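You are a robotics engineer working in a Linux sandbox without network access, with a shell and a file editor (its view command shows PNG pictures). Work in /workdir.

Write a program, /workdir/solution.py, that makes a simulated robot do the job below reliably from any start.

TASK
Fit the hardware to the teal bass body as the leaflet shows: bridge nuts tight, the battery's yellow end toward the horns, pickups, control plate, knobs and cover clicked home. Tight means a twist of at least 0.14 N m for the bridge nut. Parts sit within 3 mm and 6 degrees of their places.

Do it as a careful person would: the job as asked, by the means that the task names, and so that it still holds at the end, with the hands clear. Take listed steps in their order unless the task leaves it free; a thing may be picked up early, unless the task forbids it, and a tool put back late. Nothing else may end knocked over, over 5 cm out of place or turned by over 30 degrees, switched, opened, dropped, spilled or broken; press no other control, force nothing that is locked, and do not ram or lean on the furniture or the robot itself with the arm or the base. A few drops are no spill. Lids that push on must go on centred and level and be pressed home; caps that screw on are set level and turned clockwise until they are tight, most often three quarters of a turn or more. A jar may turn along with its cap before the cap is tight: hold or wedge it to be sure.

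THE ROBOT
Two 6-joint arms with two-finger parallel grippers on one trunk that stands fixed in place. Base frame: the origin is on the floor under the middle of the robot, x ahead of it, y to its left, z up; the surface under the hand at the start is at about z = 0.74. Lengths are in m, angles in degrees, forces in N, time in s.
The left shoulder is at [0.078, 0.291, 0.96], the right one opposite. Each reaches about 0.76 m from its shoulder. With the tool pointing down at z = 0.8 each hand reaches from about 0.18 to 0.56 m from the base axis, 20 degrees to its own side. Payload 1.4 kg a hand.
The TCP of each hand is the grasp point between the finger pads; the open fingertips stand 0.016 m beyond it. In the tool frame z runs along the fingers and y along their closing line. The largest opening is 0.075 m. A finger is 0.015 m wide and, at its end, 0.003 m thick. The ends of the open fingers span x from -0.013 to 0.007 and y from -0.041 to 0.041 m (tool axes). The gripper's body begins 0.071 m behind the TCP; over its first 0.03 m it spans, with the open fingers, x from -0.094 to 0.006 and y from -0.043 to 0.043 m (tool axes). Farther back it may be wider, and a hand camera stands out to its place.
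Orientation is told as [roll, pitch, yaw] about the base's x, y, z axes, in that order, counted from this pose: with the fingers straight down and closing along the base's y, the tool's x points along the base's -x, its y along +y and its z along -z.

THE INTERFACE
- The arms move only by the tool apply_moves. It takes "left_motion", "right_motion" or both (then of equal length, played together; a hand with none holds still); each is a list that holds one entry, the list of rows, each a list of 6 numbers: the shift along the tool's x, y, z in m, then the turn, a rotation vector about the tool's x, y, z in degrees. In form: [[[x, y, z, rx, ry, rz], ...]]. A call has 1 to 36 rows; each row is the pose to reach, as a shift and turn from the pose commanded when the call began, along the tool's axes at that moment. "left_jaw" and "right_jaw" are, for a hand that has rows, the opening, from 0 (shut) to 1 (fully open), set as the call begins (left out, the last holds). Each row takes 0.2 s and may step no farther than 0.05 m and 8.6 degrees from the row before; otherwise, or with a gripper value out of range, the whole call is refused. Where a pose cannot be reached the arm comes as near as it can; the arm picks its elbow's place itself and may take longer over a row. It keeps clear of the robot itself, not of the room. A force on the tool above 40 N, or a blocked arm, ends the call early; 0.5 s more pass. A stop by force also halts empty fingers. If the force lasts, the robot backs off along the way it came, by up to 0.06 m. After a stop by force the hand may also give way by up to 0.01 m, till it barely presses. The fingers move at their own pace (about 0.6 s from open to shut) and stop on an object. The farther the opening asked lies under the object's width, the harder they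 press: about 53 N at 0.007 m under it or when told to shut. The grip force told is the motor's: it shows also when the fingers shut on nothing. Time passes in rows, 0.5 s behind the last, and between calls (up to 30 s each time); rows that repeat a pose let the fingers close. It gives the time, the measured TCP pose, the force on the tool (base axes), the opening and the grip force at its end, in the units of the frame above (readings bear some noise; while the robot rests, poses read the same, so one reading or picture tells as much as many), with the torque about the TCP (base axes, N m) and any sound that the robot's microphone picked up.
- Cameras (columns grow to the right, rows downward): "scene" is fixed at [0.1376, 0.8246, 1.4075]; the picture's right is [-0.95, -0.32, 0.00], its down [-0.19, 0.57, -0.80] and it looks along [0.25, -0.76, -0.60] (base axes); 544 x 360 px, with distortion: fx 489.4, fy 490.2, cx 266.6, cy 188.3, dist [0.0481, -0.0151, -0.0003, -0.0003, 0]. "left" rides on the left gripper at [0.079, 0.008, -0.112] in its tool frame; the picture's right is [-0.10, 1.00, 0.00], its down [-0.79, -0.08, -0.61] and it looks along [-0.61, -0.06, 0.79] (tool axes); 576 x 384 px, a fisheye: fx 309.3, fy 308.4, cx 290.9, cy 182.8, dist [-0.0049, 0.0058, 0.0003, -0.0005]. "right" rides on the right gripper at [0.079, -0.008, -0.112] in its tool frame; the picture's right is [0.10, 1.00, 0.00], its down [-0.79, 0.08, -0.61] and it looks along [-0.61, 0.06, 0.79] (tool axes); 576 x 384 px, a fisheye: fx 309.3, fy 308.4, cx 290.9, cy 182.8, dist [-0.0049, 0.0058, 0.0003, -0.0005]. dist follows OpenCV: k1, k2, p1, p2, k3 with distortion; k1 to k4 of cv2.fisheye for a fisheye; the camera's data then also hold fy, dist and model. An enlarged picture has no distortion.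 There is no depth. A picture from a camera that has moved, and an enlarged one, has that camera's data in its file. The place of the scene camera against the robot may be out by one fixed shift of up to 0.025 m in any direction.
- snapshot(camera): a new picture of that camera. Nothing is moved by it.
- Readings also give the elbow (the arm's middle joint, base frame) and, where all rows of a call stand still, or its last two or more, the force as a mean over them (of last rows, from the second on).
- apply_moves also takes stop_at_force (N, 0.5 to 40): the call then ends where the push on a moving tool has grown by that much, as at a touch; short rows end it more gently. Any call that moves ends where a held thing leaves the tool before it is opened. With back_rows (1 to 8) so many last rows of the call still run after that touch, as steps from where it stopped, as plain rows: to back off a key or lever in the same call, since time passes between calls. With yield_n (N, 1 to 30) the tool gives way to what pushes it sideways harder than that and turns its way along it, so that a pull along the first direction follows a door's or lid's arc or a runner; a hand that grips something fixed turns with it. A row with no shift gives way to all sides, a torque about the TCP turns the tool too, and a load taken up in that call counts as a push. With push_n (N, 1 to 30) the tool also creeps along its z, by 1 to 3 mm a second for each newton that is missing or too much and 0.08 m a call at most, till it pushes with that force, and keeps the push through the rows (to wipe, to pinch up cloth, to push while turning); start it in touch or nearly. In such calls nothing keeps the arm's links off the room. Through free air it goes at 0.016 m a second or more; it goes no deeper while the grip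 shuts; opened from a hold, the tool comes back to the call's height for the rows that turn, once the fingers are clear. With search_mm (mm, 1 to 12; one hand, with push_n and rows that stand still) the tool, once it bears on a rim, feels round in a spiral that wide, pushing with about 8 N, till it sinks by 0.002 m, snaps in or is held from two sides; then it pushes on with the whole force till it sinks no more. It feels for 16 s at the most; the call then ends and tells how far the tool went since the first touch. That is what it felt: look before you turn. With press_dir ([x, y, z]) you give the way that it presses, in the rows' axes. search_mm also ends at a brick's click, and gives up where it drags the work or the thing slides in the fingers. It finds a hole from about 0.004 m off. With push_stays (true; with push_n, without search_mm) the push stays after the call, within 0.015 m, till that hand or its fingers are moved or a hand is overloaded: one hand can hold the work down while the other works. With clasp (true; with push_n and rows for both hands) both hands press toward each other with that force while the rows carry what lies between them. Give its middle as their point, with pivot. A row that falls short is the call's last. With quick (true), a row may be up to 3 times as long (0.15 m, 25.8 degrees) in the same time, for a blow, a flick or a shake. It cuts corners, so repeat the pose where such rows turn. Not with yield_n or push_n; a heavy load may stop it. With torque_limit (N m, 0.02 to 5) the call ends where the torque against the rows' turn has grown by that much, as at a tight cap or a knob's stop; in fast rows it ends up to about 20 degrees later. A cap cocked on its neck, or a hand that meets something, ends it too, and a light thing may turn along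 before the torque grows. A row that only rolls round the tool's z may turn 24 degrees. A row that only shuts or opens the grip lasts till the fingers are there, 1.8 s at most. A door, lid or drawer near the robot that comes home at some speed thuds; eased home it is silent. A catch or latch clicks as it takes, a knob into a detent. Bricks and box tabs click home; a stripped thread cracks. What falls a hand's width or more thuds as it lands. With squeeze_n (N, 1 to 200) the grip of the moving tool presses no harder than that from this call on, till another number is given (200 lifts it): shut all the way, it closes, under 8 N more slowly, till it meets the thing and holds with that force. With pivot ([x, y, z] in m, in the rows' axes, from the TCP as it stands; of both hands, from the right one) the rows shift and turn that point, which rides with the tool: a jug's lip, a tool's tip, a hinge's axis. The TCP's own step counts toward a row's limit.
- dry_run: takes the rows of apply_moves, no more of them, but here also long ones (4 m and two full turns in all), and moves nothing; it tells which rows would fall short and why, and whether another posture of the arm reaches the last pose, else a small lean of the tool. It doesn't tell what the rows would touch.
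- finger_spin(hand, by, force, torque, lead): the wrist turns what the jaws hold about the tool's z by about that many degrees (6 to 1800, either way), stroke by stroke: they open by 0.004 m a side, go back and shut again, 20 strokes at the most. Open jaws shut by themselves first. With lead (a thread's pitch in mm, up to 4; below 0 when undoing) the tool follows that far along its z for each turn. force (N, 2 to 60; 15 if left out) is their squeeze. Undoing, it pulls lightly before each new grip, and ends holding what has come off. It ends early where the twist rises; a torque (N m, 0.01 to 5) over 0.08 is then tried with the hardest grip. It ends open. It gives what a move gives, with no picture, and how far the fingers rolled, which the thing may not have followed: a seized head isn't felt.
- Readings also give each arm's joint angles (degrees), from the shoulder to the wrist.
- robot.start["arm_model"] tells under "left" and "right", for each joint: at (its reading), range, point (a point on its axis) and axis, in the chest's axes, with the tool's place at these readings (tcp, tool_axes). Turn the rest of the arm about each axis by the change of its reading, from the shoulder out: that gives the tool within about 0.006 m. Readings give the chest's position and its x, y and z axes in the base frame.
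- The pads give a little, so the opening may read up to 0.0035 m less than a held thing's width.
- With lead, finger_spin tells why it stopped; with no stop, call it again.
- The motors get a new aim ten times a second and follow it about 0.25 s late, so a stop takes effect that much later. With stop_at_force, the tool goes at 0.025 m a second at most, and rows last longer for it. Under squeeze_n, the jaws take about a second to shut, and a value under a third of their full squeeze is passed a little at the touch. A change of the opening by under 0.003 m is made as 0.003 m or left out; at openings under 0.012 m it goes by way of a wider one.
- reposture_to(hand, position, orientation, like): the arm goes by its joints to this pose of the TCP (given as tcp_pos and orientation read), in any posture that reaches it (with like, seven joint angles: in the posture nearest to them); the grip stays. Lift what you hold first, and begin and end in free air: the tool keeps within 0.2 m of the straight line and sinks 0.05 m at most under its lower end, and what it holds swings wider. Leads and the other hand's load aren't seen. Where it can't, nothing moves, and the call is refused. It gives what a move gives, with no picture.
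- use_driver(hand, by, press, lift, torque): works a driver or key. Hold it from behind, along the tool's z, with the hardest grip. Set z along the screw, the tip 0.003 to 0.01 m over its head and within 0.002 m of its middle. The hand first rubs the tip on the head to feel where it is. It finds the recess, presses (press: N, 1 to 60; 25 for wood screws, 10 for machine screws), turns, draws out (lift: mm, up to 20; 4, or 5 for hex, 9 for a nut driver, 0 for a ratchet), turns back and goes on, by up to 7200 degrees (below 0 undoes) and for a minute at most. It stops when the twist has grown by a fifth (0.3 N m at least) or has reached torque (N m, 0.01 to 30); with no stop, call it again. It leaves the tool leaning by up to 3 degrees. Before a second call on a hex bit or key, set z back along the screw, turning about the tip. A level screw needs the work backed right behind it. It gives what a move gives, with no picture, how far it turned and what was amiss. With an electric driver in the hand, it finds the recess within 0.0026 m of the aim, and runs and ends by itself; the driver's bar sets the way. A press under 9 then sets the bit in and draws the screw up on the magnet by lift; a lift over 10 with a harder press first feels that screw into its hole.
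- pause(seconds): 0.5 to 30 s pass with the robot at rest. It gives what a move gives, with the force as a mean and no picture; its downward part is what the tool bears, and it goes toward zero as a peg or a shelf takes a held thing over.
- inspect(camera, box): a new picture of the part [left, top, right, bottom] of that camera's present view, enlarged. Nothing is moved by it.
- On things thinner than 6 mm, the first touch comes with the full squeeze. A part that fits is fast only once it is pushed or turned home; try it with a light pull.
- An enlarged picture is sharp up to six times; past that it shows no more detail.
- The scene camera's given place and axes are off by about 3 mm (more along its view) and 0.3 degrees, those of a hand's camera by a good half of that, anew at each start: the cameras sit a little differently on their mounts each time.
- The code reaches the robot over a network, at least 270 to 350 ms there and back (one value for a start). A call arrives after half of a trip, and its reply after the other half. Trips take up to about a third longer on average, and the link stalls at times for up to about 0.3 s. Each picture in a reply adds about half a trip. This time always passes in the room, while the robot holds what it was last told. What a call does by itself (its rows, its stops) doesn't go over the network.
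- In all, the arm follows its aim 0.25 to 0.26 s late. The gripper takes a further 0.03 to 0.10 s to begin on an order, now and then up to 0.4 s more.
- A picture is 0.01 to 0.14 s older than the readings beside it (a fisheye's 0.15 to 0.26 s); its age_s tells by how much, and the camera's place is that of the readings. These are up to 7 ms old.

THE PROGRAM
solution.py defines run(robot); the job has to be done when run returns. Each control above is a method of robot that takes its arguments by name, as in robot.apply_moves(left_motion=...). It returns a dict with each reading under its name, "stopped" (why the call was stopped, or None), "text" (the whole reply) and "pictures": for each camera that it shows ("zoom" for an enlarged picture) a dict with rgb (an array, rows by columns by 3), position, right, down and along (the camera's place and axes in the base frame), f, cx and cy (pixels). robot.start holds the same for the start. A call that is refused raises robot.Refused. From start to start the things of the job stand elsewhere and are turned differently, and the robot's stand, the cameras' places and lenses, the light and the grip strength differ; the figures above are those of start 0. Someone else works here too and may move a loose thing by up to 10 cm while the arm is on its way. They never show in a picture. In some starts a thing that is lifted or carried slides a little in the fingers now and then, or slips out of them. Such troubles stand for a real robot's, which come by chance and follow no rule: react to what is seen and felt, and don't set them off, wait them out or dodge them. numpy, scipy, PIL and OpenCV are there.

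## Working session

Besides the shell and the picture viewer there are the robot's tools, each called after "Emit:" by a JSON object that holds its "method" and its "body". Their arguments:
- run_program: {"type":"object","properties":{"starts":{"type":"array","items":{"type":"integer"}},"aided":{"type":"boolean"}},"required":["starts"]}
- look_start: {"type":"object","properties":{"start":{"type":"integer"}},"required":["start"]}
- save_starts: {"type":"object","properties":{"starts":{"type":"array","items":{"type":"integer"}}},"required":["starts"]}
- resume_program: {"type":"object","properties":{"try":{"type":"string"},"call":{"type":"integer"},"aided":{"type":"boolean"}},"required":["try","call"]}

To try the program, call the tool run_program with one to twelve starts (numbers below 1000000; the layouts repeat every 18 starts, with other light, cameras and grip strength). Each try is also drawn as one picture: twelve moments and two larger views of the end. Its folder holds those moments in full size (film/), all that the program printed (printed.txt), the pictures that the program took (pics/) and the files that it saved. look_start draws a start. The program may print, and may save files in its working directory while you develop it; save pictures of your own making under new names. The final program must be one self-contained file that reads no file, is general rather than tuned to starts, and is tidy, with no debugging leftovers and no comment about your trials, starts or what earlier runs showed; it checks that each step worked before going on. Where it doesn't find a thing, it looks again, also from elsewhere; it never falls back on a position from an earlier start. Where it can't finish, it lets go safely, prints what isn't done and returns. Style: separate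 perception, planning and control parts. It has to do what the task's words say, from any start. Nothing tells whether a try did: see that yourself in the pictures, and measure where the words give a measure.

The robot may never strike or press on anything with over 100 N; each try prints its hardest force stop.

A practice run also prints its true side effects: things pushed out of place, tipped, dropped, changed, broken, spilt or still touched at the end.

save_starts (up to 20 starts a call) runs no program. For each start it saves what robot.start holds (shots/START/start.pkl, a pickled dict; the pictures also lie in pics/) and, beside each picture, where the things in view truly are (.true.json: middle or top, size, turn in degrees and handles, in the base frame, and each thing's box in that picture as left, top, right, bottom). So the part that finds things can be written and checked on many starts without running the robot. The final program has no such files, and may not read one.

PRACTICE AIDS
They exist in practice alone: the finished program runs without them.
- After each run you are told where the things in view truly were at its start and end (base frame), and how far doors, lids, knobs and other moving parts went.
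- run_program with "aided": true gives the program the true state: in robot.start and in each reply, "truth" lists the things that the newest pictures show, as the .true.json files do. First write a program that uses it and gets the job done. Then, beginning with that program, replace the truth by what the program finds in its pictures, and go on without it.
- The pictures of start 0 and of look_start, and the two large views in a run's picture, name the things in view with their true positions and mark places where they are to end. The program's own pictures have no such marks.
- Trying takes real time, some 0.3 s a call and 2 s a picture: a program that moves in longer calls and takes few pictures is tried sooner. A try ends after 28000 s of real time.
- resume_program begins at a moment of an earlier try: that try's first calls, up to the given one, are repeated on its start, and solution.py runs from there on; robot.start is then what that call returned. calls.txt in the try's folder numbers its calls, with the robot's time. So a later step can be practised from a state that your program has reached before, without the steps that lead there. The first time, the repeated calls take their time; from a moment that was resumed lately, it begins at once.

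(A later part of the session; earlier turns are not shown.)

```bash
cd /workdir && cat src/54_body.py src/56_recognise.py
```

```text
# ======================================================================================
# Perception: the bass body, and the arms' errors as measured against it
# ======================================================================================

class Grid:
    """Square cells over the workplace; rows run along the base's x."""

    LOW, HIGH = np.array([-0.3, -0.9]), np.array([1.1, 0.9])

    def __init__(self, cell):
        self.cell = cell
        self.shape = tuple(np.round((self.HIGH - self.LOW) / cell).astype(int))

    def place(self, index):
        return self.LOW + (np.asarray(index) + 0.5) * self.cell

    def index(self, points):
        cells = ((points[..., :2] - self.LOW) / self.cell).astype(int)
        return tuple(np.clip(cells[..., k], 0, self.shape[k] - 1) for k in (0, 1))

    def points(self, height):
        places = self.place(np.stack(np.indices(self.shape), -1))
        return np.concatenate([places, np.full(self.shape + (1,), height)], -1)

    def fill(self, image, outline, value):
        cells = (outline[:, :2] - self.LOW) / self.cell - 0.5
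        cv2.fillPoly(image, [np.round(cells[:, ::-1] * 16).astype(np.int32)], value, shift=4)

    def lay_out(self, view, image, height):
        """An image of that view spread over the level at this height; zero where unseen."""
        points = self.points(height)
        ahead = (points - view.eye) @ view.pose[:3, 2] > 0.03
        pixels = np.where(ahead[..., None], view.project(points), -9).astype(np.float32)
        return cv2.remap(image.astype(np.float32), pixels, None, cv2.INTER_LINEAR)


def teal(view):
    red, green, blue = np.moveaxis(view.smooth(0) + 8, -1, 0)
    return (green > 1.15 * red) & (blue > 1.1 * red) & (blue < 1.25 * green) & (green > 40)


def spot_body(views, height):
    """The level pose at which the body's outline and cavities best match the teal in view."""
    grid, half = Grid(0.005), 50
    seen = sum(grid.lay_out(view, view.clear() * (teal(view) - 0.4), height) for view in views)
    best = (0.0, None)
    for yaw in range(0, 360, 5):
        def cells(outline):
            turned = outline * MM @ turn(Z, yaw)[:2, :2].T / grid.cell + half
            return [np.round(turned[:, ::-1] * 16).astype(np.int32)]
        pattern = np.zeros((2 * half + 1,) * 2, np.float32)
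        cv2.polylines(pattern, cells(BODY_OUTLINE), True, -1, 12, shift=4)
        cv2.fillPoly(pattern, cells(BODY_OUTLINE * 1.03), 1, shift=4)
        for hollow in CAVITIES + [NECK_POCKET]:
            cv2.fillPoly(pattern, cells(hollow), -1, shift=4)
        score = cv2.matchTemplate(seen, pattern, cv2.TM_CCORR)
        if score.max() > best[0]:
            x, y = grid.place(np.array(np.unravel_index(score.argmax(), score.shape)) + half)
            best = (score.max(), shift(x, y, height) @ turn(Z, yaw))
    return best[1]


def fit_body(views, guess, position, rotation, blockers=()):
    """Fit the body from a guess that is good to so many mm and degrees."""
    spans = [span for span in (24, 16, 12, 8, 6, 4, 3, 2) if span < 3 * position] + [1.5, 1, 1]
    return fit_shape(BODY, guess, views, doubt(position, rotation), spans, blockers=blockers)


def sight_body(views, guess, position, rotation):
    """The body in these views, from the guess or else by a search; None if it is not there."""
    def trials():
        if guess is not None:
            yield fit_body(views, guess, position, rotation)
        spot = spot_body(views[:1], BODY_TOP)
        if spot is not None:
            for dx, dy in ((0, 0), (1, 1), (-1, -1), (1, -1), (-1, 1)):
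                yield fit_body(views, shift(dx * 0.012, dy * 0.012, 0) @ spot, 20, 4)
    return next((fit for fit in trials() if fit.support > 0.6 and fit.length > 0.35), None)


def guess_mat(body):
    """The mat as it would lie with the body in its middle and the leaflet on the far side."""
    across = body[:3, 1] * np.sign(body[0, 1]) if abs(body[0, 1]) > 0.5 else X
    return shift(body[:3, 3] - BODY_HEIGHT * Z) @ turn(Z, heading(across))


def mat_colour(views, body):
    """The mat's colour in these views, taken all round the body."""
    ring = apply(body, layers(BODY_OUTLINE * 1.2, -BODY_HEIGHT / MM) * MM)
    blockers = [(BODY_BLOCK, body, 0.0)]
    colours = np.vstack([sample(view.rgb, view.project(ring[view.shows(ring, 3, blockers)]))
                         for view in views]).astype(float) + 1
    warmth = colours[:, 0] / colours[:, 2]
    plain = (warmth < np.percentile(warmth, 70)) & (colours[:, 0] > 0.85 * colours[:, 1])
    return np.median(colours[plain], 0) if plain.any() else np.full(3, 128.0)


def wooden(view):
    """How much each pixel has the table's colour, from -1 for the mat's grey to 1."""
    red, green, blue = np.log(np.moveaxis(view.smooth(0), -1, 0) + 4)
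    return np.clip((red - blue - 0.2) / 0.15, -1, 1) * (red > 3.8) * (red > green - 0.08)


def fit_mat(views, body):
    """The level pose at which the mat's rim and the leaflet's sides lie on the pictures."""
    guess, grid, half = guess_mat(body), Grid(0.004), 130
    seen = np.clip(sum(grid.lay_out(view, view.clear() * wooden(view), guess[2, 3])
                       for view in views), -2, 2)
    seen, near = np.pad(seen, half), np.linalg.norm(grid.points(0) - guess[:3, 3] * [1, 1, 0], axis=2)
    best = (-np.inf, guess)
    for yaw in heading(guess[:3, 0]) + np.arange(-10, 10.1, 1.0):
        pattern = np.zeros((2 * half + 1,) * 2, np.float32)
        for grown, value in ((40, 1), (0, -1), (-40, 0)):
            outline = rounded(517 + grown, 771 + grown, 0, 103.5) * MM @ turn(Z, yaw)[:2, :2].T
            cells = np.round((outline[:, ::-1] / grid.cell + half) * 16).astype(np.int32)
            cv2.fillPoly(pattern, [cells], value, shift=4)
        score = np.where(near < 0.1, cv2.matchTemplate(seen, pattern, cv2.TM_CCORR), -np.inf)
        if score.max() > best[0]:
            x, y = grid.place(np.unravel_index(score.argmax(), score.shape))
            best = (score.max(), shift(x, y, guess[2, 3]) @ turn(Z, yaw))
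    return fit_shape(MAT_LINES, best[1], views, doubt((5, 5, 0.1), (0.02, 0.02, 1)),
                     (6, 4, 3, 2, 2), blockers=[(BODY_BLOCK, body, 0.0)])


def fit_mount(views):
    """How a hand's camera truly sits, from views (in the tool's frame) of its own fingers."""
    error = np.eye(4)
    for spans in ((6, 4, 3), (2, 1.5), (1, 0.7), (0.7, 0.5)):
        prior = doubt(2.0, 0.1)
        total, pull = prior.copy(), np.zeros(6)
        for view, opening in views:
            shape = Shape([Solid((solid.corners + [0, side * opening / 2, 0]) / MM, "black")
                           for side in (1, -1) for solid in FINGER_ENDS[side].solids], step=1.5,
                          creases=0)
            fit = fit_shape(shape, np.eye(4), [view], prior, spans, start=error)
            move = twist(fit.pose) * np.repeat([1, np.pi / 180], 3)
            total += fit.information
            pull += (fit.information + prior) @ move
        error = untwist(np.linalg.solve(total, pull) * np.repeat([1, 180 / np.pi], 3))
    return inverse(error)


WORKING = np.array([28.0, 15, 100, 65, 90, 28])


@dataclass
class Sighting:
    """The body's pose in the tool's frame, how sure that is, and what the joints read then."""
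    hand: str
    joints: np.ndarray
    body: np.ndarray
    information: np.ndarray


def calibrate(kinematics, sightings, body):
    """Set both arms' errors so that all sightings agree on one level body.

    Returns the body's pose and each sighting's disagreement, in standard deviations.
    """
    play = np.linalg.inv(doubt(0.4, 0.1))
    whiten = np.array([np.linalg.cholesky(np.linalg.inv(
        4 * np.linalg.inv(s.information + doubt(50, 10)) + play)).T for s in sightings])
    joints, seen = np.array([s.joints for s in sightings]), np.array([s.body for s in sightings])

    def misses(numbers):
        pose = shift(*numbers[:2] * MM, BODY_TOP) @ turn(Z, numbers[2])
        rows, drift = np.zeros((len(sightings), 6)), []
        for hand, errors in zip(HANDS, numbers[3:].reshape(2, -1)):
            arm, mine = kinematics[hand], [s.hand == hand for s in sightings]
            arm.set_errors(errors * arm.SPREAD)
            q = np.vstack([WORKING, joints[mine]])
            tools = arm.forward(q + arm.error(q))
            drift.append((tools[0] - arm.ideal.forward(WORKING))[:3, 3])
            if any(mine):
                placed = tools[1:] @ seen[mine]
                turned = Rotation.from_matrix(placed[:, :3, :3] @ pose[:3, :3].T).as_rotvec()
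                rows[mine] = np.c_[placed[:, :3, 3] - pose[:3, 3], turned]
        return pose, np.einsum("nij,nj->ni", whiten, rows), np.ravel(drift)

    def residuals(numbers):
        _, rows, drift = misses(numbers)
        return np.r_[rows.ravel(), numbers[3:], drift / (5 * MM)]

    first = np.r_[body[:2, 3] / MM, heading(body[:3, 0]),
                  np.concatenate([kinematics[h].errors / Kinematics.SPREAD for h in HANDS])]
    best = least_squares(residuals, first, loss="soft_l1", f_scale=3, ftol=1e-3).x
    pose, rows, _ = misses(best)
    return pose, np.linalg.norm(rows, axis=1)


# ======================================================================================
# Perception: telling which part lies where, and how
# ======================================================================================

class EdgeMap:
    """A picture spread over a level, as the strength of its edges in twelve directions."""

    BINS = 12

    def __init__(self, view, centre, half, cell):
        self.view, self.centre, self.cell = view, centre, cell
        self.half = int(half / cell)
        run = np.arange(-self.half, self.half + 1) * cell
        points = centre + np.stack(np.meshgrid(run, run, [0], indexing="ij"), -1)[:, :, 0]
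        pixels = view.project(points)
        octave = int(np.clip(np.log2(1.5 * cell * view.scale(centre)), 0, 3))
        image = sample(view.smooth(octave), pixels)
        self.shown = (((pixels > 3) & (pixels < view.size - 4)).all(-1)
                      & (sample(view.clear().astype(np.float32), pixels) > 0.9))
        dx, dy = np.gradient(image, axis=(0, 1))
        xx, yy, xy = (dx * dx).mean(2), (dy * dy).mean(2), (dx * dy).mean(2)
        size, direction = np.sqrt(xx + yy), 0.5 * np.arctan2(2 * xy, xx - yy)
        strength = size ** 2 / (size ** 2 + (1.2 + 0.03 * image.mean(2)) ** 2)
        cells = np.stack(np.indices(size.shape)[::-1], -1)
        across = np.stack([np.sin(direction), np.cos(direction)], -1)
        strength *= self.shown & (size >= np.maximum(sample(size, cells + across),
                                                     sample(size, cells - across)))
        self.layers = []
        for k in range(self.BINS):
            layer = (strength * np.cos(direction - k * np.pi / self.BINS) ** 8).astype(np.float32)
            for radius, share in ((3, 0.85), (3, 0.6)):
                layer = np.maximum(layer, share * cv2.dilate(layer, np.ones((radius, radius))))
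            self.layers.append(np.where(self.shown, layer - 0.35, 0))
        self.layers = np.array(self.layers, np.float32)

    def best_shift(self, shape, pose, span):
        """The best score of the shape within so far of this pose, and the shift that has it."""
        eye = self.view.eye
        edges = shape.edges(apply(inverse(pose), eye))
        edges = edges[slice(None, None, max(1, len(edges.weight) // 90))]
        points = apply(pose, np.array([edges.points, edges.points + 1e-4 * edges.along]).reshape(-1, 3))
        flat = eye + (points - eye) * (self.centre[2] - eye[2]) / (points[:, 2:] - eye[2])
        flat, ahead = ((flat - self.centre)[:, :2] / self.cell + self.half).reshape(2, -1, 2)
        bins = np.round((heading(ahead - flat) + 90) / 180 * self.BINS).astype(int) % self.BINS
        steps, side = np.arange(-int(span / self.cell), int(span / self.cell) + 1), 2 * self.half + 1
        row, column = np.clip(np.round(flat).astype(int), steps[-1], side - 1 - steps[-1]).T
        windows = np.lib.stride_tricks.sliding_window_view(self.layers, (len(steps),) * 2, (1, 2))
        score = np.tensordot(edges.weight / edges.weight.sum(),
                             windows[bins, row - steps[-1], column - steps[-1]], 1)
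        i, j = np.unravel_index(score.argmax(), score.shape)
        return score[i, j], np.array([steps[i], steps[j], 0]) * self.cell


@cache
def attitudes(kind, leaning):
    """Ways in which a part can lie: on its faces or, if it may lean, also tipped from them."""
    ups = np.array(kind.faces)
    if leaning:
        tips = turn(Z, np.arange(0, 360, 90)) @ turn(X, 24)
        ups = np.vstack([ups] + [(swing(Z, up) @ tips)[:, :3, 2] for up in ups])
    if kind.round:
        tilts = np.arange(0, 181, 22.5) if leaning else angle(ups, Z)
        ups = turn(Y, np.unique(tilts))[:, :3, 2]
    step = np.clip(0.35 / kind.shape.reach, 5, 15)
    found = np.zeros((0, 4, 4))
    for pose in np.vstack([turn(Z, np.arange(0, 360, step)) @ swing(up, Z) for up in ups]):
        if (kind.turn_between(found, pose) > 3).all():
            found = np.concatenate([found, pose[None]])
    return found


def lay_down(kind, attitude, place):
    """The pose of a part that lies in this attitude with its middle over a point of the ground."""
    lowest = apply(attitude, kind.shape.hull - kind.middle)[:, 2].min()
    return shift(place - lowest * Z) @ attitude @ shift(-kind.middle)


def grounded(kind, pose):
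    """This pose, moved up or down onto the table, the mat or the body if it is that near to one."""
    drops = apply(pose, kind.shape.hull)[:, 2].min() - np.array([TABLE_TOP, MAT_TOP, BODY_TOP])
    drop = min(drops, key=abs)
    return shift(0, 0, -drop) @ pose if drop < 0.005 else pose


def scan_poses(maps, kind, choices, span, ground, count, apart):
    """The best of these attitudes, so many degrees apart, each as a pose for every edge map."""
    tries = []
    for attitude in choices:
        pose = lay_down(kind, attitude, ground * Z)
        middle, total, poses = apply(pose, kind.middle), 0.0, []
        for edges in maps:
            ray = edges.centre - edges.view.eye
            aimed = shift(edges.centre + ray * (middle[2] - edges.centre[2]) / ray[2] - middle) @ pose
            score, move = edges.best_shift(kind.shape, aimed, span)
            total += score / len(maps)
            poses.append(shift(move) @ aimed)
        tries.append((total, poses))
    best = []
    for _, poses in sorted(tries, key=lambda entry: -entry[0]):
        if all(kind.turn_between(poses[0], other[0]) > apart for other in best):
            best.append(poses)
        if len(best) == count:
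            break
    return best


def fit_views(kind, poses, views, prior, blockers):
    """Fit a part to views whose places are each a little off, from its pose in each of them.

    Returns the common pose, how sure that is, and each view's own fit.
    """
    pivot = np.mean([apply(pose, kind.middle) for pose in poses], 0)
    guess = shift(pivot) @ spin(poses[0]) @ shift(-kind.middle)
    play, degrees = np.linalg.inv(doubt(1.5, 0.3)), np.repeat([1, 180 / np.pi], 3)
    for spans in ((3, 2), (1.5, 1)):
        total, pull, centres = prior.copy(), np.zeros(6), []
        for view, start in zip(views, poses):
            fit = fit_shape(kind.shape, guess, [view], prior, spans, pivot, blockers, start)
            own = twist(shift(-pivot) @ fit.pose @ inverse(guess) @ shift(pivot)) / degrees
            damping = np.linalg.inv(np.eye(6) + fit.information @ play)
            total += damping @ fit.information
            pull += damping @ (fit.information + prior) @ own
            centres.append(apply(fit.pose, kind.middle))
        move = np.linalg.solve(total, pull) * degrees
        common = shift(pivot) @ untwist(move) @ shift(-pivot) @ guess
        poses = [shift(centre) @ spin(common) @ shift(-kind.middle) for centre in centres]
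    fits = [fit_shape(kind.shape, pose, [view], doubt(1, 0.7), (1, 0.8), apply(pose, kind.middle),
                      blockers) for view, pose in zip(views, poses)]
    return common, total, fits


def tones(view, points, octave=0):
    """Brightness, warmth and greenness (logarithms) with which these points show."""
    red, green, blue = np.moveaxis(np.log(sample(view.smooth(octave), view.project(points)) + 4),
                                   -1, 0)
    return (red + green + blue) / 3, red - blue, green - (red + blue) / 2


# The brightness against the ground, the warmth and the greenness that each material can show.
TONES = {"black": ((-3, -0.12), (-0.35, 0.8), (-0.07, 0.16)),
         "cream": ((-0.45, 1.2), (-0.2, 0.4), (0.005, 0.11)),
         "brass": ((-2, 1.5), (0.3, 3), (0.12, 1)), "yellow": ((-2, 1), (0.3, 3), (0.12, 1)),
         "blue": ((-2, 0.5), (-1.5, -0.25), (-0.35, -0.06)),
         "chrome": ((-1, 1.5), (-0.4, 0.8), (-0.1, 0.13)),
         "steel": ((-1, 1), (-0.35, 0.5), (-0.08, 0.08))}


def colour_match(view, kind, pose, blockers):
    """The share of a part's faces that show their material's colour, the worst counting most."""
    points, owner = kind.shape.faces(apply(inverse(pose), view.eye))
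    points = apply(pose, points)
    ring = apply(pose, kind.middle) + layers(circle(kind.size + 0.016), -0.01)
    shown, ring = view.shows(points, 3, blockers), ring[view.shows(ring, 3, blockers)]
    if shown.sum() < 8 or not len(ring):
        return 0.0
    light, warm, _ = tones(view, ring)
    seen = np.array(tones(view, points[shown])).T - [np.median(light + 0.6 * (warm < -0.3)), 0, 0]
    materials = np.array([solid.material for solid in kind.shape.solids])[owner[shown]]
    limits = np.array([TONES[material] for material in materials])
    right = ((seen > limits[..., 0]) & (seen < limits[..., 1])).all(1)
    return min((right[materials == m].sum() + 1) / ((materials == m).sum() + 1) for m in materials)


def markedness(view, kind, pose):
    """How plainly the top shows its marks: above zero if they are there, below if it is blank."""
    lines = MM * np.vstack([np.linspace(mark.points, np.roll(mark.points, 1, 0), 12).reshape(-1, 3)
                            for mark in kind.shape.marks])
    facing = unit(apply(inverse(pose), view.eye) - lines.mean(0))[2]
    if facing < 0.25:
        return 0.0
    half = np.ptp(kind.shape.hull, axis=0)[:2] / 2 - (1.5 + 0.5 / facing) * MM
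    grid = np.stack(np.meshgrid(*(np.arange(-h, h, 0.3 * MM) for h in half), lines[:1, 2],
                                indexing="ij"), -1)[:, :, 0]
    if view.shows(apply(pose, lines)).mean() < 0.9:
        return 0.0
    patch = np.log(sample(view.smooth(0), view.project(apply(pose, grid))) + 10)
    slope = np.gradient(cv2.GaussianBlur(patch, (0, 0), 1.2), axis=1)
    busy = ((slope - cv2.GaussianBlur(slope, (0, 0), 6)) ** 2).sum(2) + 1e-9
    near = cKDTree(lines).query(grid)[0] < MM
    ratio = busy[near].mean() / busy[~near & near.any(1)[:, None]].mean()
    return np.clip(np.log(ratio) - 0.8, -0.8, 1.2)


@dataclass(eq=False)
class Finding:
    """A part as some views show it. Evidence is the length of edge (m) that speaks for it."""
    kind: Kind
    pose: np.ndarray
    views: list
    poses: list
    support: float
    colour: float
    evidence: float
    sureness: float = np.inf

    @property
    def credible(self):
        return self.support > 0.45 and self.colour > 0.4 and self.evidence > 0.45 * self.kind.size

    @property
    def core(self):
        """Points well within the part."""
        return apply(self.pose, (self.kind.shape.skin + self.kind.middle) / 2)

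    def settle_alias(self):
        """Of the poses with the same outline, take the one that puts the marks where they are."""
        middle = self.kind.middle
        aliases = shift(middle) @ self.kind.aliases @ shift(-middle)
        if len(aliases) > 1:
            scores = np.array([sum(markedness(view, self.kind, pose @ alias)
                                   for view, pose in zip(self.views, self.poses))
                               for alias in aliases])
            best = np.argmax(scores + 0.1 * (np.arange(len(scores)) == 0))
            upright = aliases[:, 2, 2] * aliases[best, 2, 2] > 0
            self.sureness = scores[best] - scores[~upright].max()
            self.pose, self.poses = self.pose @ aliases[best], [p @ aliases[best] for p in self.poses]


def weigh(kind, poses, views, prior, terrain, top):
    """Fit a part, and judge the result; it should rest on the terrain, at that level at most."""
    blockers = [(terrain, np.eye(4), 0.0)]
    pose, _, fits = fit_views(kind, poses, views, prior, blockers)
    length = sum(fit.length for fit in fits)
    borne = sum(fit.length * fit.support for fit in fits)
    colour = max(colour_match(view, kind, fit.pose, blockers) for view, fit in zip(views, fits))
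    hull = apply(pose, kind.shape.hull)
    grounds = np.minimum(terrain.height(hull, 0.004), top)
    afloat = max((hull[:, 2] - grounds).min(), TABLE_TOP - hull[:, 2].min(), 0)
    likely = min(1, 0.3 + colour) / (1 + (afloat / 0.012) ** 4)
    return Finding(kind, pose, views, [fit.pose for fit in fits],
                   min(fit.support for fit in fits), colour,
                   likely * (borne - 0.3 * length) / len(views))


NUDGES = turn(np.array(list(product((-7, 0, 7), repeat=3))))


def recognise(kind, views, point, span, terrain):
    """The pose near a point in which a part of this kind best explains the views."""
    top = BODY_TOP if point[2] > BODY_TOP - 0.005 else MAT_TOP
    grounds = terrain.height(point + layers(circle(kind.size / 2 + 2 * span, sides=8), 0))
    grounds = np.minimum(grounds, top) if top == MAT_TOP else np.array([top])
    ground, even = (grounds.min() + grounds.max()) / 2, grounds.min() > top - 0.002
    maps = [EdgeMap(view, view.ground(view.project(point), ground + 0.012),
                    span + 0.62 * kind.size + 0.01, max(0.55 * MM, kind.size / 110))
            for view in views]

    def best_of(choices, count, apart, rotation):
        prior = doubt((10, 10, 3 if even else 6), rotation)
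        return max((weigh(kind, poses, views, prior, terrain, top)
                    for poses in scan_poses(maps, kind, choices, span, ground, count, apart)),
                   key=lambda finding: finding.evidence)

    best = best_of(attitudes(kind, False), 4, 12, (1, 1, 8))
    if best.support < (0.5 if even else 0.72) and best.colour > 0.15:
        leaning = best_of(attitudes(kind, True), 5, 25, 12)
        nudged = best_of(NUDGES @ spin(leaning.pose), 3, 5, 6)
        best = max(best, leaning, nudged, key=lambda f: f.evidence * (1 if f is best else 0.9))
    best.settle_alias()
    return best
```

```bash
cd /workdir && cat src/57_spot.py dev/d_base.py dev/d_log.py dev/d_run.py dev/sh.sh dev/build.py dev/t7.py dev/mo2.py; ls runs | tail -12
```

```text
# ======================================================================================
# Perception: what lies on the mat and the table
# ======================================================================================

def disc(diameter):
    return cv2.getStructuringElement(cv2.MORPH_ELLIPSE, (diameter, diameter))


def tidy(mask, closing, opening):
    """A mask with its gaps and holes filled and its thin streaks taken off."""
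    mask = cv2.morphologyEx(mask.astype(np.uint8), cv2.MORPH_CLOSE, disc(closing))
    for outline in cv2.findContours(mask, cv2.RETR_EXTERNAL, cv2.CHAIN_APPROX_SIMPLE)[0]:
        if cv2.contourArea(outline) < 6000:
            cv2.fillPoly(mask, [outline], 1)
    return cv2.morphologyEx(mask, cv2.MORPH_OPEN, disc(opening))


def silhouettes(view, placed, grown):
    """The pixels that these shapes cover, grown by so many m."""
    mask = np.zeros(view.rgb.shape[:2], np.uint8)
    for shape, pose in placed:
        for solid in shape.solids:
            corners = apply(pose, solid.corners)
            if shape.reach > 0.1:
                corners = np.vstack([apply(pose, np.linspace(a, b, 30)) for a, b, *_ in solid.creases])
            corners = corners[angle(corners - view.eye, view.pose[:3, 2]) < 75]
            if len(corners):
                hull = cv2.convexHull(view.project(corners).clip(-3000, 3000).astype(np.int32))
                rim = 2 * (grown + solid.radius) * view.scale(corners.mean(0))
                cv2.fillPoly(mask, [hull], 1)
                cv2.polylines(mask, [hull], True, 1, int(np.clip(rim, 1, 60)))
    return mask


def within_mat(points):
    """How far these points of the mat's frame lie within its rim."""
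    return np.minimum(0.2585 - np.abs(points[..., 0] - 0.1035), 0.3855 - np.abs(points[..., 1]))


def coloured(warm, green):
    """Where these tones are yellow, and where they are blue."""
    return (green > 0.2) & (warm > 0.55), (green < -0.07) & (warm < -0.3)


class Ground:
    """A view spread over the mat and the table beside it, in cells of the mat's frame."""

    CELL = 0.001
    PLACES = np.stack(np.mgrid[-0.21:0.44:CELL, -0.62:0.62:CELL, 0:1], -1)[:, :, 0].astype("f")

    def __init__(self, view, mat, body):
        self.view, self.mat, self.level = view, mat, MAT_TOP
        eye = apply(inverse(mat), view.eye)
        reach = min(0.45, 1.8 * eye[2])
        near = np.linalg.norm(self.PLACES[::4, ::4] - eye, axis=2) < reach
        rows, columns = (np.flatnonzero(near.any(k)) * 4 for k in (1, 0))
        local = self.PLACES[rows[0]:rows[-1] + 1, columns[0]:columns[-1] + 1]
        self.corner, self.points = local[0, 0], apply(mat, local)
        self.pixels = view.project(self.points)
        covered = silhouettes(view, [(LEAFLET, mat), (PLATFORM, np.eye(4))], 0.008)
        for height in (0, -20, -40):
            outline = view.project(apply(body, layers(BODY_OUTLINE, height) * MM))
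            outline = [outline.clip(-3000, 3000).astype(np.int32)]
            cv2.fillPoly(covered, outline, 1)
            cv2.polylines(covered, outline, True, 1, int(0.018 * view.scale(body[:3, 3])))
        table = local[..., 0] + (local[..., 0] - eye[0]) * (MAT_TOP - TABLE_TOP) / eye[2] > -0.188
        self.shown = ((self.spread(view.clear() & (covered == 0)) > 0.99) & table
                      & ((self.pixels > 3) & (self.pixels < view.size - 4)).all(-1)
                      & (np.linalg.norm(local - eye, axis=2) < reach))
        self.sort_colours(within_mat(local))

    def sort_colours(self, inside):
        """Mark the cells by what they show; inside is how far each lies within the mat."""
        octave = int(np.clip(np.log2(self.view.focal[0] / 300), 0, 2))
        light, warm, green = tones(self.view, self.points, octave)
        slope = np.hypot(*np.gradient(light))
        grey = (np.abs(warm) < 0.13) & (np.abs(green) < 0.04)
        wood = (np.abs(warm - 0.45) < 0.2) & (green > 0.01) & (green < 0.14)
        light = light - self.usual(light, np.where(inside > 0, grey, wood) & self.shown)
        rim = (np.abs(inside) < 0.014) & (warm > 0) & (warm < 0.7) & (np.abs(green - 0.05) < 0.08)
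        self.bare = (np.where(inside > 0, grey, wood) | rim) & (light > -1) & (light < 0.4)
        self.yellow, self.blue = coloured(warm, green)
        hue = np.abs(green + 0.02 - 0.2 * warm)
        unlike = ((light < -0.45) | (light > 0.3) | (warm < -0.09)
                  | (inside < -0.008) & (warm < 0.24))
        self.pale = ((hue < 0.07) & (np.abs(warm) < 0.3) & unlike
                     | (hue < 0.1) & (warm < 0.8) & (light < -0.9)
                     | (slope > 0.07) & (inside > 0.008))
        self.pale &= (cv2.dilate(self.blue.astype(np.uint8), disc(5)) == 0) & ~self.yellow

    def spread(self, image):
        return sample(image.astype(np.float32), self.pixels)

    def behind(self, cells, points):
        """What these cells hold where the view sees the points."""
        eye = self.view.eye
        flat = eye + (points - eye) * (MAT_TOP - eye[2]) / (points[..., 2:] - eye[2])
        index = (apply(inverse(self.mat), flat) - self.corner)[..., 1::-1] / self.CELL
        return sample(np.pad(cells.astype(np.uint8), 1), index + 1) > 0

    @staticmethod
    def usual(light, plain):
        """The brightness of the bare ground about each cell."""
        if not plain.any():
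            return light
        small, weight = light[::6, ::6], plain[::6, ::6].astype(np.float32)
        usual = np.full_like(small, np.median(light[plain]))
        for width in (20, 10, 6):
            trust = weight * np.exp(-((small - usual) / 0.3) ** 2) + 1e-3
            usual += (cv2.GaussianBlur(trust * (small - usual) * weight, (0, 0), width)
                      / (cv2.GaussianBlur(trust, (0, 0), width) + 0.02))
        return cv2.resize(usual, light.shape[::-1])

    def without(self, known, grown):
        """The cells in view that none of the known parts covers."""
        covered = silhouettes(self.view, [(part.kind.shape, part.pose) for part in known], grown)
        return self.shown & (self.spread(covered) < 0.5)

    def blobs(self, known):
        """Patches that may be parts, other than the known ones; the largest come first."""
        free = self.without(known, 0.005)
        cut = cv2.dilate((~self.shown).astype(np.uint8), disc(5)) > 0
        found = []
        for colour, mask in (("blue", tidy(self.blue & free, 3, 11)),
                             ("yellow", tidy(self.yellow & free, 5, 7)),
                             ("pale", tidy(self.pale & free, 7, 9)),
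                             ("broken", tidy(self.pale & free, 15, 11))):
            count, labels = cv2.connectedComponents(mask)
            for own in (labels == k for k in range(1, count)):
                middle, sides, _ = cv2.minAreaRect(self.points[own][:, :2].astype(np.float32))
                ray = np.r_[middle, self.level] - self.view.eye
                found.append(Blob(colour, self.view.eye + ray * (1 + 0.008 / ray[2]), max(sides),
                                  cut[own].any()))
        return sorted((blob for blob in found if blob.kinds()), key=lambda blob: -blob.length)


class BodyTop(Ground):
    """A view spread over the top of the body, where a part may have come to lie."""

    def __init__(self, view, body):
        local = np.stack(np.mgrid[-0.22:0.22:self.CELL, -0.16:0.14:self.CELL, 0:1], -1)[:, :, 0]
        self.view, self.level, self.points = view, BODY_TOP, apply(body, local)
        self.pixels = view.project(self.points)
        top = np.zeros(local.shape[:2], np.uint8)
        for outline, value in ((BODY_OUTLINE, 1), (NECK_POCKET, 0), *((c, 0) for c in CAVITIES)):
            cells = (outline * MM - local[0, 0, :2]) / self.CELL
            cv2.fillPoly(top, [cells[:, ::-1].astype(np.int32)], value)
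        covered = silhouettes(view, [(Shape([solid]), body) for solid in BODY.solids], 0.002)
        self.shown = ((self.spread(view.clear() & (covered == 0)) > 0.99) & (top > 0)
                      & ((self.pixels > 3) & (self.pixels < view.size - 4)).all(-1))
        self.yellow, self.blue = coloured(*tones(view, self.points)[1:])
        self.pale = (self.spread(teal(view)) < 0.5) & ~self.yellow & ~self.blue


@dataclass(eq=False)
class Blob:
    """A patch of one sort in a view; it may be cut off by what hides the rest."""
    sort: str
    point: np.ndarray
    length: float
    cut: bool

    SIZES = {"blue": [(BATTERY, 14, 65)], "yellow": [(SADDLE, 7, 40)],
             "broken": [(COVER, 40, 200), (WIDE_PICKUP, 60, 260), (SLIM_PICKUP, 60, 260),
                        (BRIDGE, 60, 260), (PLATE, 60, 260)]}
    SIZES["pale"] = [(SADDLE, 12, 45), (NUT, 12, 70), (KNOB, 12, 70)] + SIZES["broken"]

    def kinds(self):
        """The sorts of hardware that could make such a patch."""
        return [kind for kind, low, high in self.SIZES[self.sort]
                if low * (0.6 if self.cut else 1) < self.length / MM < high]

    def span(self, kind):
        """How far from the patch's middle such a part's middle may lie."""
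        return np.clip(abs(self.length - 0.85 * kind.size) / 2 + 0.008, 0.008, 0.06)


def carve(grounds, known, places):
    """How high unknown things stand at these places: the room that no view shows to be empty."""
    levels = TABLE_TOP + np.arange(3, 34, 3) * MM
    points = places[..., None, :] * [1, 1, 0] + levels[:, None] * Z
    taken = empty = False
    for ground in grounds:
        free = ground.without(known, 0.003)
        filled = cv2.morphologyEx((free & ~ground.bare).astype(np.uint8), cv2.MORPH_OPEN, disc(3))
        filled = cv2.morphologyEx(filled, cv2.MORPH_CLOSE, disc(7)) > 0
        taken = taken | ground.behind(free & filled, points)
        empty = empty | ground.behind(free & ~filled, points)
    return np.where(taken & ~empty, levels, 0).max(-1)
import pickle,time,sys,os,glob,json
np.set_printoptions(suppress=True,precision=2,linewidth=190)
KINDS={k.name:k for k in LEAFLET_ORDER}
TRUE_NAMES={'bass bridge':BRIDGE,'string saddle':SADDLE,'bass battery':BATTERY,'wide pickup':WIDE_PICKUP,'slim pickup':SLIM_PICKUP,'bridge nut':NUT,'control plate':PLATE,'dome knob':KNOB,'battery cover':COVER}
def mm6(p): return twist(p)*[1e3,1e3,1e3,1,1,1]
class Dev:
    """robot wrapper that counts calls"""
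    def __init__(s,robot,start=None,n=0): s._r=robot;s.start=start or robot.start;s.Refused=robot.Refused;s.n=n;s.truth=None
    def __getattr__(s,name):
        def f(**k):
            s.n+=1;r=getattr(s._r,name)(**k)
            if r.get('truth'): s.truth=r['truth']
            return r
        return f
def skey(r): return '%.1f_%s'%(r['time'],'_'.join('%d'%round(1e4*x) for x in list(r['left_tcp_pos'])+list(r['right_tcp_pos'])))
class P(pickle.Pickler):
    def persistent_id(s,o):
        if isinstance(o,Kind): return ('kind',o.name)
        if isinstance(o,Dev): return ('robot',)
        if isinstance(o,Terrain): return ('none',)
        if isinstance(o,Shape):
            for n,x in dict(globals(),**{'F%d'%i:f for i,f in FINGERS.items()}).items():
                if x is o: return ('shape',n)
        if isinstance(o,type) and o.__name__ in globals() and globals()[o.__name__] is o: return ('shape',o.__name__)
class U(pickle.Unpickler):
    def persistent_load(s,p):
        if p[0]=='kind': return KINDS[p[1]]
        if p[0]=='robot': return s.robot
        if p[0]=='shape': return dict(globals(),**{'F%d'%i:f for i,f in FINGERS.items()})[p[1]]
def checkpoint(b,label,extra=None):
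    r=b.link.robot;b.link.call('pause',seconds=.5)
    with open('/workdir/dev/states/%s.pkl'%skey(b.link.readings),'wb') as f:
        pickle.dump((r.start,r.n),f);P(f).dump((b,extra))
    print('CHECKPOINT',label,'call',r.n,'t',b.link.readings['time'])
def restore(robot):
    key=np.array(skey(robot.start).split('_'),float)
    if key[0]<1: return None,None
    fs=sorted(glob.glob('/workdir/dev/states/*.pkl'),key=os.path.getmtime)[::-1]
    d=[np.abs(np.array(os.path.basename(f)[:-4].split('_'),float)-key).sum() for f in fs];p=fs[int(np.argmin(d))];print('restore',skey(robot.start),p,min(d))
    with open(p,'rb') as f:
        start,n=pickle.load(f);u=U(f);u.robot=Dev(robot,start,n);b,extra=u.load()
    b.link.readings=robot.start;b.settle(b.body,b.mat);return b,extra
def layout_truth(start):
    best=None
    for s in range(18):
        d={}
        for c in ['scene','left','right']:
            for t in json.load(open(f'/workdir/shots/{s}/pics/000_{c}.true.json'))['things']: d[(t['name'],tuple(t['centre']))]=t
        tr=start['truth'];tr=tr['things'] if isinstance(tr,dict) else tr
        n=sum((t['name'],tuple(t['centre'])) in d for t in tr)
        if best is None or n>best[0]: best=(n,list(d.values()))
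    return best[1]
def truth_parts(b,things):
    t=[t for t in things if t['name']=='bass body'][0]
    fix=b.body@shift(-.0016,-.0029,-.0095)@inverse(shift(*t['centre'][:2],.7825)@turn(Z,t['yaw']));out=[]
    for t in things:
        if t['name'] in TRUE_NAMES:
            k=TRUE_NAMES[t['name']];out.append(Part(k,fix@shift(t['centre'])@turn(Z,t['yaw'])@turn(X,t['tilt'])@shift(-k.middle)))
    return out
def pic(name,v,items,blockers=()):
    im=(255*(v.rgb/255)**.8).astype(np.uint8).copy();cols=[(255,0,255),(0,255,0),(255,60,0),(0,160,255)]
    for k,(shape,pose) in enumerate(items):
        Q=apply(pose,shape.edges(apply(inverse(pose),v.eye)).points);Q=Q[v.shows(Q,0,blockers)]
        for p in v.project(Q): cv2.circle(im,(int(p[0]*16),int(p[1]*16)),14,cols[k%4],-1,cv2.LINE_AA,4)
    pic.n=getattr(pic,'n',0)+1
    pickle.dump(({k:x for k,x in vars(v).items() if k not in('cache','blockers')},[p for _,p in v.blockers],[p for _,p in items]),open('v_%03d_%s.pkl'%(pic.n,name),'wb'))
    cv2.putText(im,name,(3,20),0,.7,(255,255,0),2);cv2.imwrite('o_%03d_%s.png'%(pic.n,name),im[...,::-1])
def brief(r):
    t=r['text'];keep=[l for l in t.split('\n') if not any(l.startswith(x) for x in('left','right','chest','time','truth'))]
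    return ' / '.join(keep)[:300]
T0=time.time();ME={}
def tt(): return '[%d|%d]'%(ME['b'].link.robot.n,time.time()-T0)
def wrap(cls,name,after=None,before=None):
    f=getattr(cls,name) if not isinstance(cls,dict) else cls[name]
    def g(*a,**k):
        x=before(*a,**k) if before else None
        r=f(*a,**k)
        if after: after(r,x,*a,**k)
        return r
    cls.__setitem__(name,g) if isinstance(cls,dict) else setattr(cls,name,g)
LAST={}
wrap(Arm,'enlarge',lambda r,x,*a,**k:LAST.update(view=r))
wrap(globals(),'fit_shape',lambda r,x,shape,*a,**k:LAST.update({shape:r}))
def p3(v,n=1): return '('+' '.join('%.*f'%(n,x) for x in v)+')'
def desc(p): return '%s %s T%d s%.2f'%(p.kind.name,p3(p.centre*1e3,0),angle(p.pose[:3,2],Z),p.support)
def pit(t): return int(round(np.degrees(np.arcsin(t[2,0]))))
wrap(Link,'call',lambda r,x,s,c,**k:(r.get('stopped') or 'heard' in r['text']) and print('   !',tt(),(r.get('stopped') or '')[:70],[l for l in r['text'].split('\n') if l.startswith('heard')]))
def a_exam(r,x,b,blob,*a):
    new=[p for p in b.loose if p not in x];pic('ex',LAST['view'],[(p.kind.shape,p.pose) for p in new])
    print('  exam',blob.sort,p3(blob.point*1e3,0),int(blob.length*1e3),[desc(p) for p in new])
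    ME['exams']=ME.get('exams',0)+1
wrap(Bench,'examine',a_exam,lambda b,*a:list(b.loose))
def a_rec(r,x,*a): LAST['found']=r
wrap(globals(),'recognise',a_rec)
def a_study(r,x,b,part):
    f=LAST['found'];print('  study',tt(),desc(part),'n',len(f.views),'sup %.2f col %.2f sure %.1f'%(f.support,f.colour,min(f.sureness,9)))
    pic('study',f.views[-1],[(part.kind.shape,f.poses[-1])])
wrap(Bench,'study',a_study)
wrap(Fitter,'plan',lambda c,x,*a:print('  plan',tt(),c.hand,'c%.1f w%.0f o%.0f %d>%d'%(c.cost,c.width*1e3,c.opening*1e3,pit(c.pick),pit(c.place)),'' if c.rest is None else 'rest '+p3(c.rest[:3,3]*1e3,0)))
def a_sight(r,x,f,arm,part):
    print('  sight',p3((apply(r,part.kind.middle)-part.centre)*1e3),'%.1f deg'%part.kind.turn_between(r,part.pose),'sup %.2f'%LAST[part.kind.shape].support);pic('sight',LAST['view'],[(part.kind.shape,r)])
wrap(Fitter,'sight',a_sight)
def a_refit(r,x,h,view,play,*a):
    LAST['refit']='held %s %.2f'%(p3(mm6(h.grip@inverse(x))),r.support)
    if play>.35: print('  '+LAST['refit'],'w%.1f'%(h.arm.opening*1e3));pic('held',view,[(h.kind.shape,r.pose)])
wrap(Hold,'refit',a_refit,lambda h,*a:h.grip)
def a_aim(r,x,f,n):
    seat,v=r;h=f.hold;k=h.kind;d=mm6(h.pose@inverse(seat));d[:3]=(h.pose-seat)[:3,3]*1e3-[0,0,k.entry]
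    print('   aim off',p3(d),LAST['refit'],'seat',p3((seat-f.bench.body@k.seat(n))[:3,3]*1e3),'%.2f'%LAST[BODY].support,'%.2f'%LAST[k.host.shape].support if k.host else '')
    pic('aim',v,[(BODY,LAST[BODY].pose),(k.shape,h.pose)]+([(k.host.shape,LAST[k.host.shape].pose)] if k.host else []))
wrap(Fitter,'aim',a_aim)
wrap(Arm,'bear_down',lambda r,x,arm,tool,point,force:force!=4.5 and print('   bear',force,p3((arm.tool-tool)[:3,3]*1e3),'%.1f deg'%gap(arm.tool,tool)[1],'F',p3(arm.reading('force'),0)))
def a_meas(r,x,f,arm,part,n):
    tr=[t for t in f.bench.link.robot.truth or [] if TRUE_NAMES.get(t['name']) is part.kind and np.linalg.norm(np.array(t['centre'])-part.centre)<.015]
    print('  measure',tt(),'%.1f'%(r*1e3),[(t['centre'],t['tilt']) for t in tr]);pic('meas',LAST['view'],[(part.kind.shape,shift(0,0,r)@LAST['seat'])],[(BODY_BLOCK,f.bench.body,0)])
wrap(Fitter,'measure',a_meas);wrap(Fitter,'see_seat',lambda r,*a:LAST.update(seat=r))
wrap(Fitter,'wring',lambda r,x,f,arm,part,before,t:print('   wring',tt(),'%.2f before %.2f turned %.0f'%(r,before,gap(x,arm.tool)[1])),lambda f,arm,*a:arm.tool)
import traceback,resource
VERBOSE=False
real_run=run
def a_fit(r,x,f,k,n):
    checkpoint(f.bench,k.name)
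wrap(Fitter,'fit',a_fit,lambda f,k,n:print('==',k.name,n))
def b_rec(f):
    print('  TROUBLE',tt(),sys.exc_info()[1]);'view' in LAST and pic('trouble',LAST['view'],[])
wrap(Fitter,'recover',None,b_rec)
wrap(globals(),'calibrate',lambda r,*a:LAST.update(misses=r[1]))
def a_find(r,x,b,pts,*a):
    print('find',len(pts),'missing',{k.name:int(b.missing(k)) for k in LEAFLET_ORDER if b.missing(k)},'exams',ME.get('exams'),tt(),[desc(p) for p in b.loose if p not in x or VERBOSE])
    if not a: checkpoint(b,'inventory')
wrap(Bench,'find_parts',a_find,lambda b,*a:list(b.loose))
wrap(Bench,'set_up',lambda r,x,b:(print('misses',p3(LAST['misses'])),checkpoint(b,'set_up')))
def run(robot):
    b,x=restore(robot);job=Job(Dev(robot)) if b is None else Job.__new__(Job)
    if b is not None:
        job.bench=b;job.fitter=Fitter(b);job.todo=[k for k in LEAFLET_ORDER for _ in k.seats][len(b.fitted):]
        for k,v in vars(Bench(b.link.robot)).items(): vars(b).setdefault(k,v)
        job.prepare=lambda:b.loose or b.fitted or b.find_parts(b.floor())
    ME['b']=job.bench;globals()['Job']=lambda robot:job
    out=sys.stdout;sys.stdout=open('log.txt','w',buffering=1)
    try: real_run(robot)
    except Exception: traceback.print_exc(file=sys.stdout);traceback.print_exc(limit=-2,file=out)
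    sys.stdout=out
    lines=open('log.txt').read().split('\n')
    print('\n'.join(l[:150] for l in lines if l.startswith(('  TROUBLE','Stopped','Not done','All hard'))))
    print('hops',sum(l.startswith('   aim') for l in lines)-2*len(job.bench.fitted),tt(),'cpu %.0f mem %d'%(time.process_time(),resource.getrusage(0).ru_maxrss/1e3))
sed 's/stopped in row/st/; s/: the torque grew by the amount asked; the commanded pose is now the measured one//; s/; the commanded pose is now the measured one//' $1/log.txt | grep -v "^   ! .*st [0-9]* (.* hand) \[\]" | cut -c1-200
import glob,sys
parts=sorted(glob.glob('/workdir/src/*.py'))
text=''.join(open(p).read() for p in parts).rstrip()+'\n'
open('/workdir/dev/lib.py','w').write(text)
if len(sys.argv)>1:
    extra='' if sys.argv[1]=='final' else '\n\n'+''.join(open(f'/workdir/dev/{a}').read() for a in sys.argv[1:])
    open('/workdir/solution.py','w').write(text+extra)
from util import *
import __main__,lib;__main__.__dict__.update(vars(lib))
import sys
exec(open('/workdir/dev/d_base.py').read())
v,it=loadv('/workdir/runs/033_start31/v_004_ex.pkl')
f=[f for f in sorted(glob.glob('/workdir/dev/states/485.5*'))][0]
with open(f,'rb') as fh:
    start,n=pickle.load(fh);u=U(fh);u.robot=None;b,_=u.load()
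b.settle(b.body,b.mat)
g=Ground(v,b.mat,b.body)
for known in ([],b.loose):
  for p in g.blobs(known): print(p.sort,p.point.round(3),p.length,[k.name for k in p.kinds()])
r=recognise(KNOB,[v],np.array([.506,-.336,.76]),.012,b.terrain(doubted=1));print(r.support,r.colour,r.evidence/KNOB.size,r.credible)
import sys,glob,cv2,numpy as np
fs=[f for p in sys.argv[3:] for f in sorted(glob.glob(p))];n=int(sys.argv[1]);s=int(sys.argv[2])
ims=[]
for f in fs:
    i=cv2.imread(f);k=s/max(i.shape[:2]);i=cv2.resize(i,None,fx=k,fy=k,interpolation=cv2.INTER_AREA);o=np.zeros((s,s,3),np.uint8);o[:i.shape[0],:i.shape[1]]=i[:s,:s];ims.append(o)
while len(ims)%n: ims.append(ims[0]*0)
cv2.imwrite('/tmp/a.png',np.vstack([np.hstack(ims[i:i+n]) for i in range(0,len(ims),n)]));print(len(fs))
030_start34
031_start18
032_start31
033_start31
034_start31
035_start36
035_start37
035_start38
035_start39
035_start40
035_start41
036_start4
```

```bash
cd /workdir && sh dev/sh.sh runs/035_start40 | tail -60; cat dev/d_x6.py; cat runs/036_start4/printed.txt | head -60
```

```text
find 130 missing {'control plate': 1} exams 23 [826|1318] []
  exam pale (347 -19 800) 43 []
  exam pale (476 13 800) 42 []
  exam broken (233 -449 760) 98 []
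find 1288 missing {'control plate': 1} exams 26 [868|1388] []
  TROUBLE [868|1388] a control plate is not to be found
Trying again: a control plate is not to be found.
== control plate 0
  exam pale (256 189 760) 74 []
  exam pale (381 271 800) 55 []
  exam pale (368 294 760) 50 []
find 130 missing {'control plate': 1} exams 29 [885|1429] []
  exam pale (255 192 760) 70 []
  exam pale (264 220 760) 54 []
  exam broken (208 -350 760) 36 []
find 1288 missing {'control plate': 1} exams 32 [930|1555] []
  TROUBLE [930|1555] a control plate is not to be found
Trying again: a control plate is not to be found.
== control plate 0
  exam broken (336 108 800) 55 []
  exam pale (466 133 800) 52 []
  exam pale (455 254 800) 45 []
  exam pale (315 250 800) 40 []
find 130 missing {'control plate': 1} exams 36 [952|1591] []
  exam pale (325 -24 800) 56 []
  exam pale (378 291 760) 113 []
  exam pale (404 295 760) 68 []
  exam pale (309 95 800) 64 []
  exam pale (253 185 760) 62 []
  exam pale (286 179 800) 43 []
  exam pale (325 240 800) 42 []
  exam broken (217 -436 760) 64 []
find 1288 missing {'control plate': 1} exams 44 [1004|1685] []
  TROUBLE [1004|1685] a control plate is not to be found
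Trying again: a control plate is not to be found.
== control plate 0
  exam pale (258 197 760) 82 []
  exam pale (396 270 800) 59 []
  exam pale (385 294 760) 56 []
find 130 missing {'control plate': 1} exams 47 [1023|1730] []
  exam broken (388 272 800) 63 []
  exam pale (400 291 760) 47 []
  exam pale (253 154 760) 43 []
  exam pale (375 292 760) 42 []
  exam pale (463 153 800) 39 []
  exam pale (296 -386 760) 99 []
  exam broken (294 -408 760) 116 []
find 1288 missing {'control plate': 1} exams 54 [1076|1852] []
  TROUBLE [1076|1852] a control plate is not to be found
Trying again: a control plate is not to be found.
== control plate 0
  exam pale (255 196 760) 67 []
find 130 missing {'control plate': 1} exams 55 [1090|1885] []
  exam pale (352 290 760) 82 []
  exam pale (258 200 760) 72 []
  exam broken (216 -361 760) 57 []
find 1288 missing {'control plate': 1} exams 58 [1133|1954] []
  TROUBLE [1133|1954] a control plate is not to be found
Stopped: a control plate is not to be found.
Not done: control plate, knob, knob, knob, battery, battery cover.
def run(robot):
    b=Bench(Dev(robot));arm=b.arms['right'];K=arm.kinematics.ideal
    def dry(poses):
        rows=[twist(inverse(arm.read)@p).round(5).tolist() for p in poses]
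        r=robot.dry_run(right_motion=[rows]);return r
    T=shift(.312,.17,.838)@turn(Z,-3)@turn(Y,-22)@DOWN
    print(T.round(2),K.solve(T),np.degrees(np.arcsin(T[2,0])))
    r=dry([shift(0,0,.1)@T]+[shift(0,0,-d)@T for d in np.arange(-.03,.05,.005)]);print(r.keys());print(r['text'])
    T=shift(.2,-.1,.95)@DOWN
    r=dry([T]+[shift(0,0,-d)@T for d in np.arange(0,.2,.01)]);print(r['text'])
    arm.glide(T)
    for d in (.1,.15,.12,.1):
        r=arm.glide(shift(0,0,-d)@T,bearing=True);print(d,r['stopped'],arm.read[:3,3],arm.lead,brief(r),[k for k in r if not k.startswith(('left','right'))])
    print(r['text'])
[[-0.93  0.05  0.37  0.31]
 [ 0.05  1.   -0.02  0.17]
 [-0.37  0.   -0.93  0.84]
 [ 0.    0.    0.    1.  ]] [ 63.93  65.95  34.58  70.47 110.16  65.32] -21.999999999999996
dict_keys(['stopped', 'text', 'right hand would fall short', 'truth', 'pictures'])
right hand would fall short: row 1, 2 (row 1: joint 4 at its end (1 is at the shoulder); short by 0.032 m and 1.0 degrees; another posture of the arm reaches the last pose)
every row is in reach
0.1 None [ 0.2  -0.1   0.85] [-0.13  0.24  0.5  -0.54  0.27 -0.12]  ['stopped', 'text', 'time', 'chest position', 'chest axes', 'truth', 'pictures']
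0.15 None [ 0.2 -0.1  0.8] [-0.59  0.49  0.38 -0.81  0.29 -0.8 ]  ['stopped', 'text', 'time', 'chest position', 'chest axes', 'truth', 'pictures']
0.12 None [ 0.2  -0.1   0.83] [-0.34 -0.1   0.04 -0.29  0.28 -0.64]  ['stopped', 'text', 'time', 'chest position', 'chest axes', 'truth', 'pictures']
0.1 None [ 0.2  -0.1   0.85] [-0.17 -0.29 -0.14 -0.06  0.29 -0.57]  ['stopped', 'text', 'time', 'chest position', 'chest axes', 'truth', 'pictures']
time: 14.6
left_tcp_pos: [0.2384, 0.4938, 0.9809]
left_orientation: [0.7, 0.1, 0.2]
left_force: [0.3, 0.2, 0.5]
left_mean force: [-0.09, 0.34, -0.08]
left_ft_torque: [-0.01, -0.01, 0.04]
left_width: 0.0749
left_grasp_force: 0.1
left_joint angles: [-40.7, 4.6, 0.0, 99.6, 75.4, 90.6, -40.6]
left_elbow: [0.0911, 0.327, 1.2229]
right_tcp_pos: [0.1994, -0.1004, 0.8506]
right_orientation: [-0.1, 0.1, -0.4]
right_force: [-0.5, 0.1, -0.9]
right_mean force: [-0.32, 0.81, -3.05]
right_ft_torque: [0.05, 0.01, 0.0]
right_width: 0.0749
right_grasp_force: 0.0
right_joint angles: [47.4, 7.8, 0.0, 127.2, 45.1, 90.0, 47.8]
right_elbow: [0.0979, -0.2588, 1.2219]
right joints allow a turn about the tool's z of: [40.0, -40.0]
chest position: [0.0, -0.0, 0.96]
chest axes: [[1.0, 0.0, 0.0], [0.0, 1.0, 0.0], [0.0, 0.0, 1.0]]
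```

```bash
cd /workdir && head -5 runs/035_start40/calls.txt | cut -c1-300; wc -l runs/035_start*/calls.txt; grep -il "short" runs/035_start*/* 2>/dev/null | head; ls runs/035_start40 | grep -v "^[ov]_"
```

```text
1 4.0 s apply_moves
2 5.9 s apply_moves
3 8.0 s apply_moves
4 8.3 s inspect
5 10.6 s apply_moves
   509 runs/035_start36/calls.txt
  1631 runs/035_start37/calls.txt
  1435 runs/035_start38/calls.txt
  1128 runs/035_start39/calls.txt
  1137 runs/035_start40/calls.txt
  1328 runs/035_start41/calls.txt
  7168 total
runs/035_start36/solution.py
runs/035_start37/solution.py
runs/035_start38/solution.py
runs/035_start39/solution.py
runs/035_start40/solution.py
runs/035_start41/solution.py
calls.txt
film
film.png
log.txt
pics
printed.txt
solution.py
```

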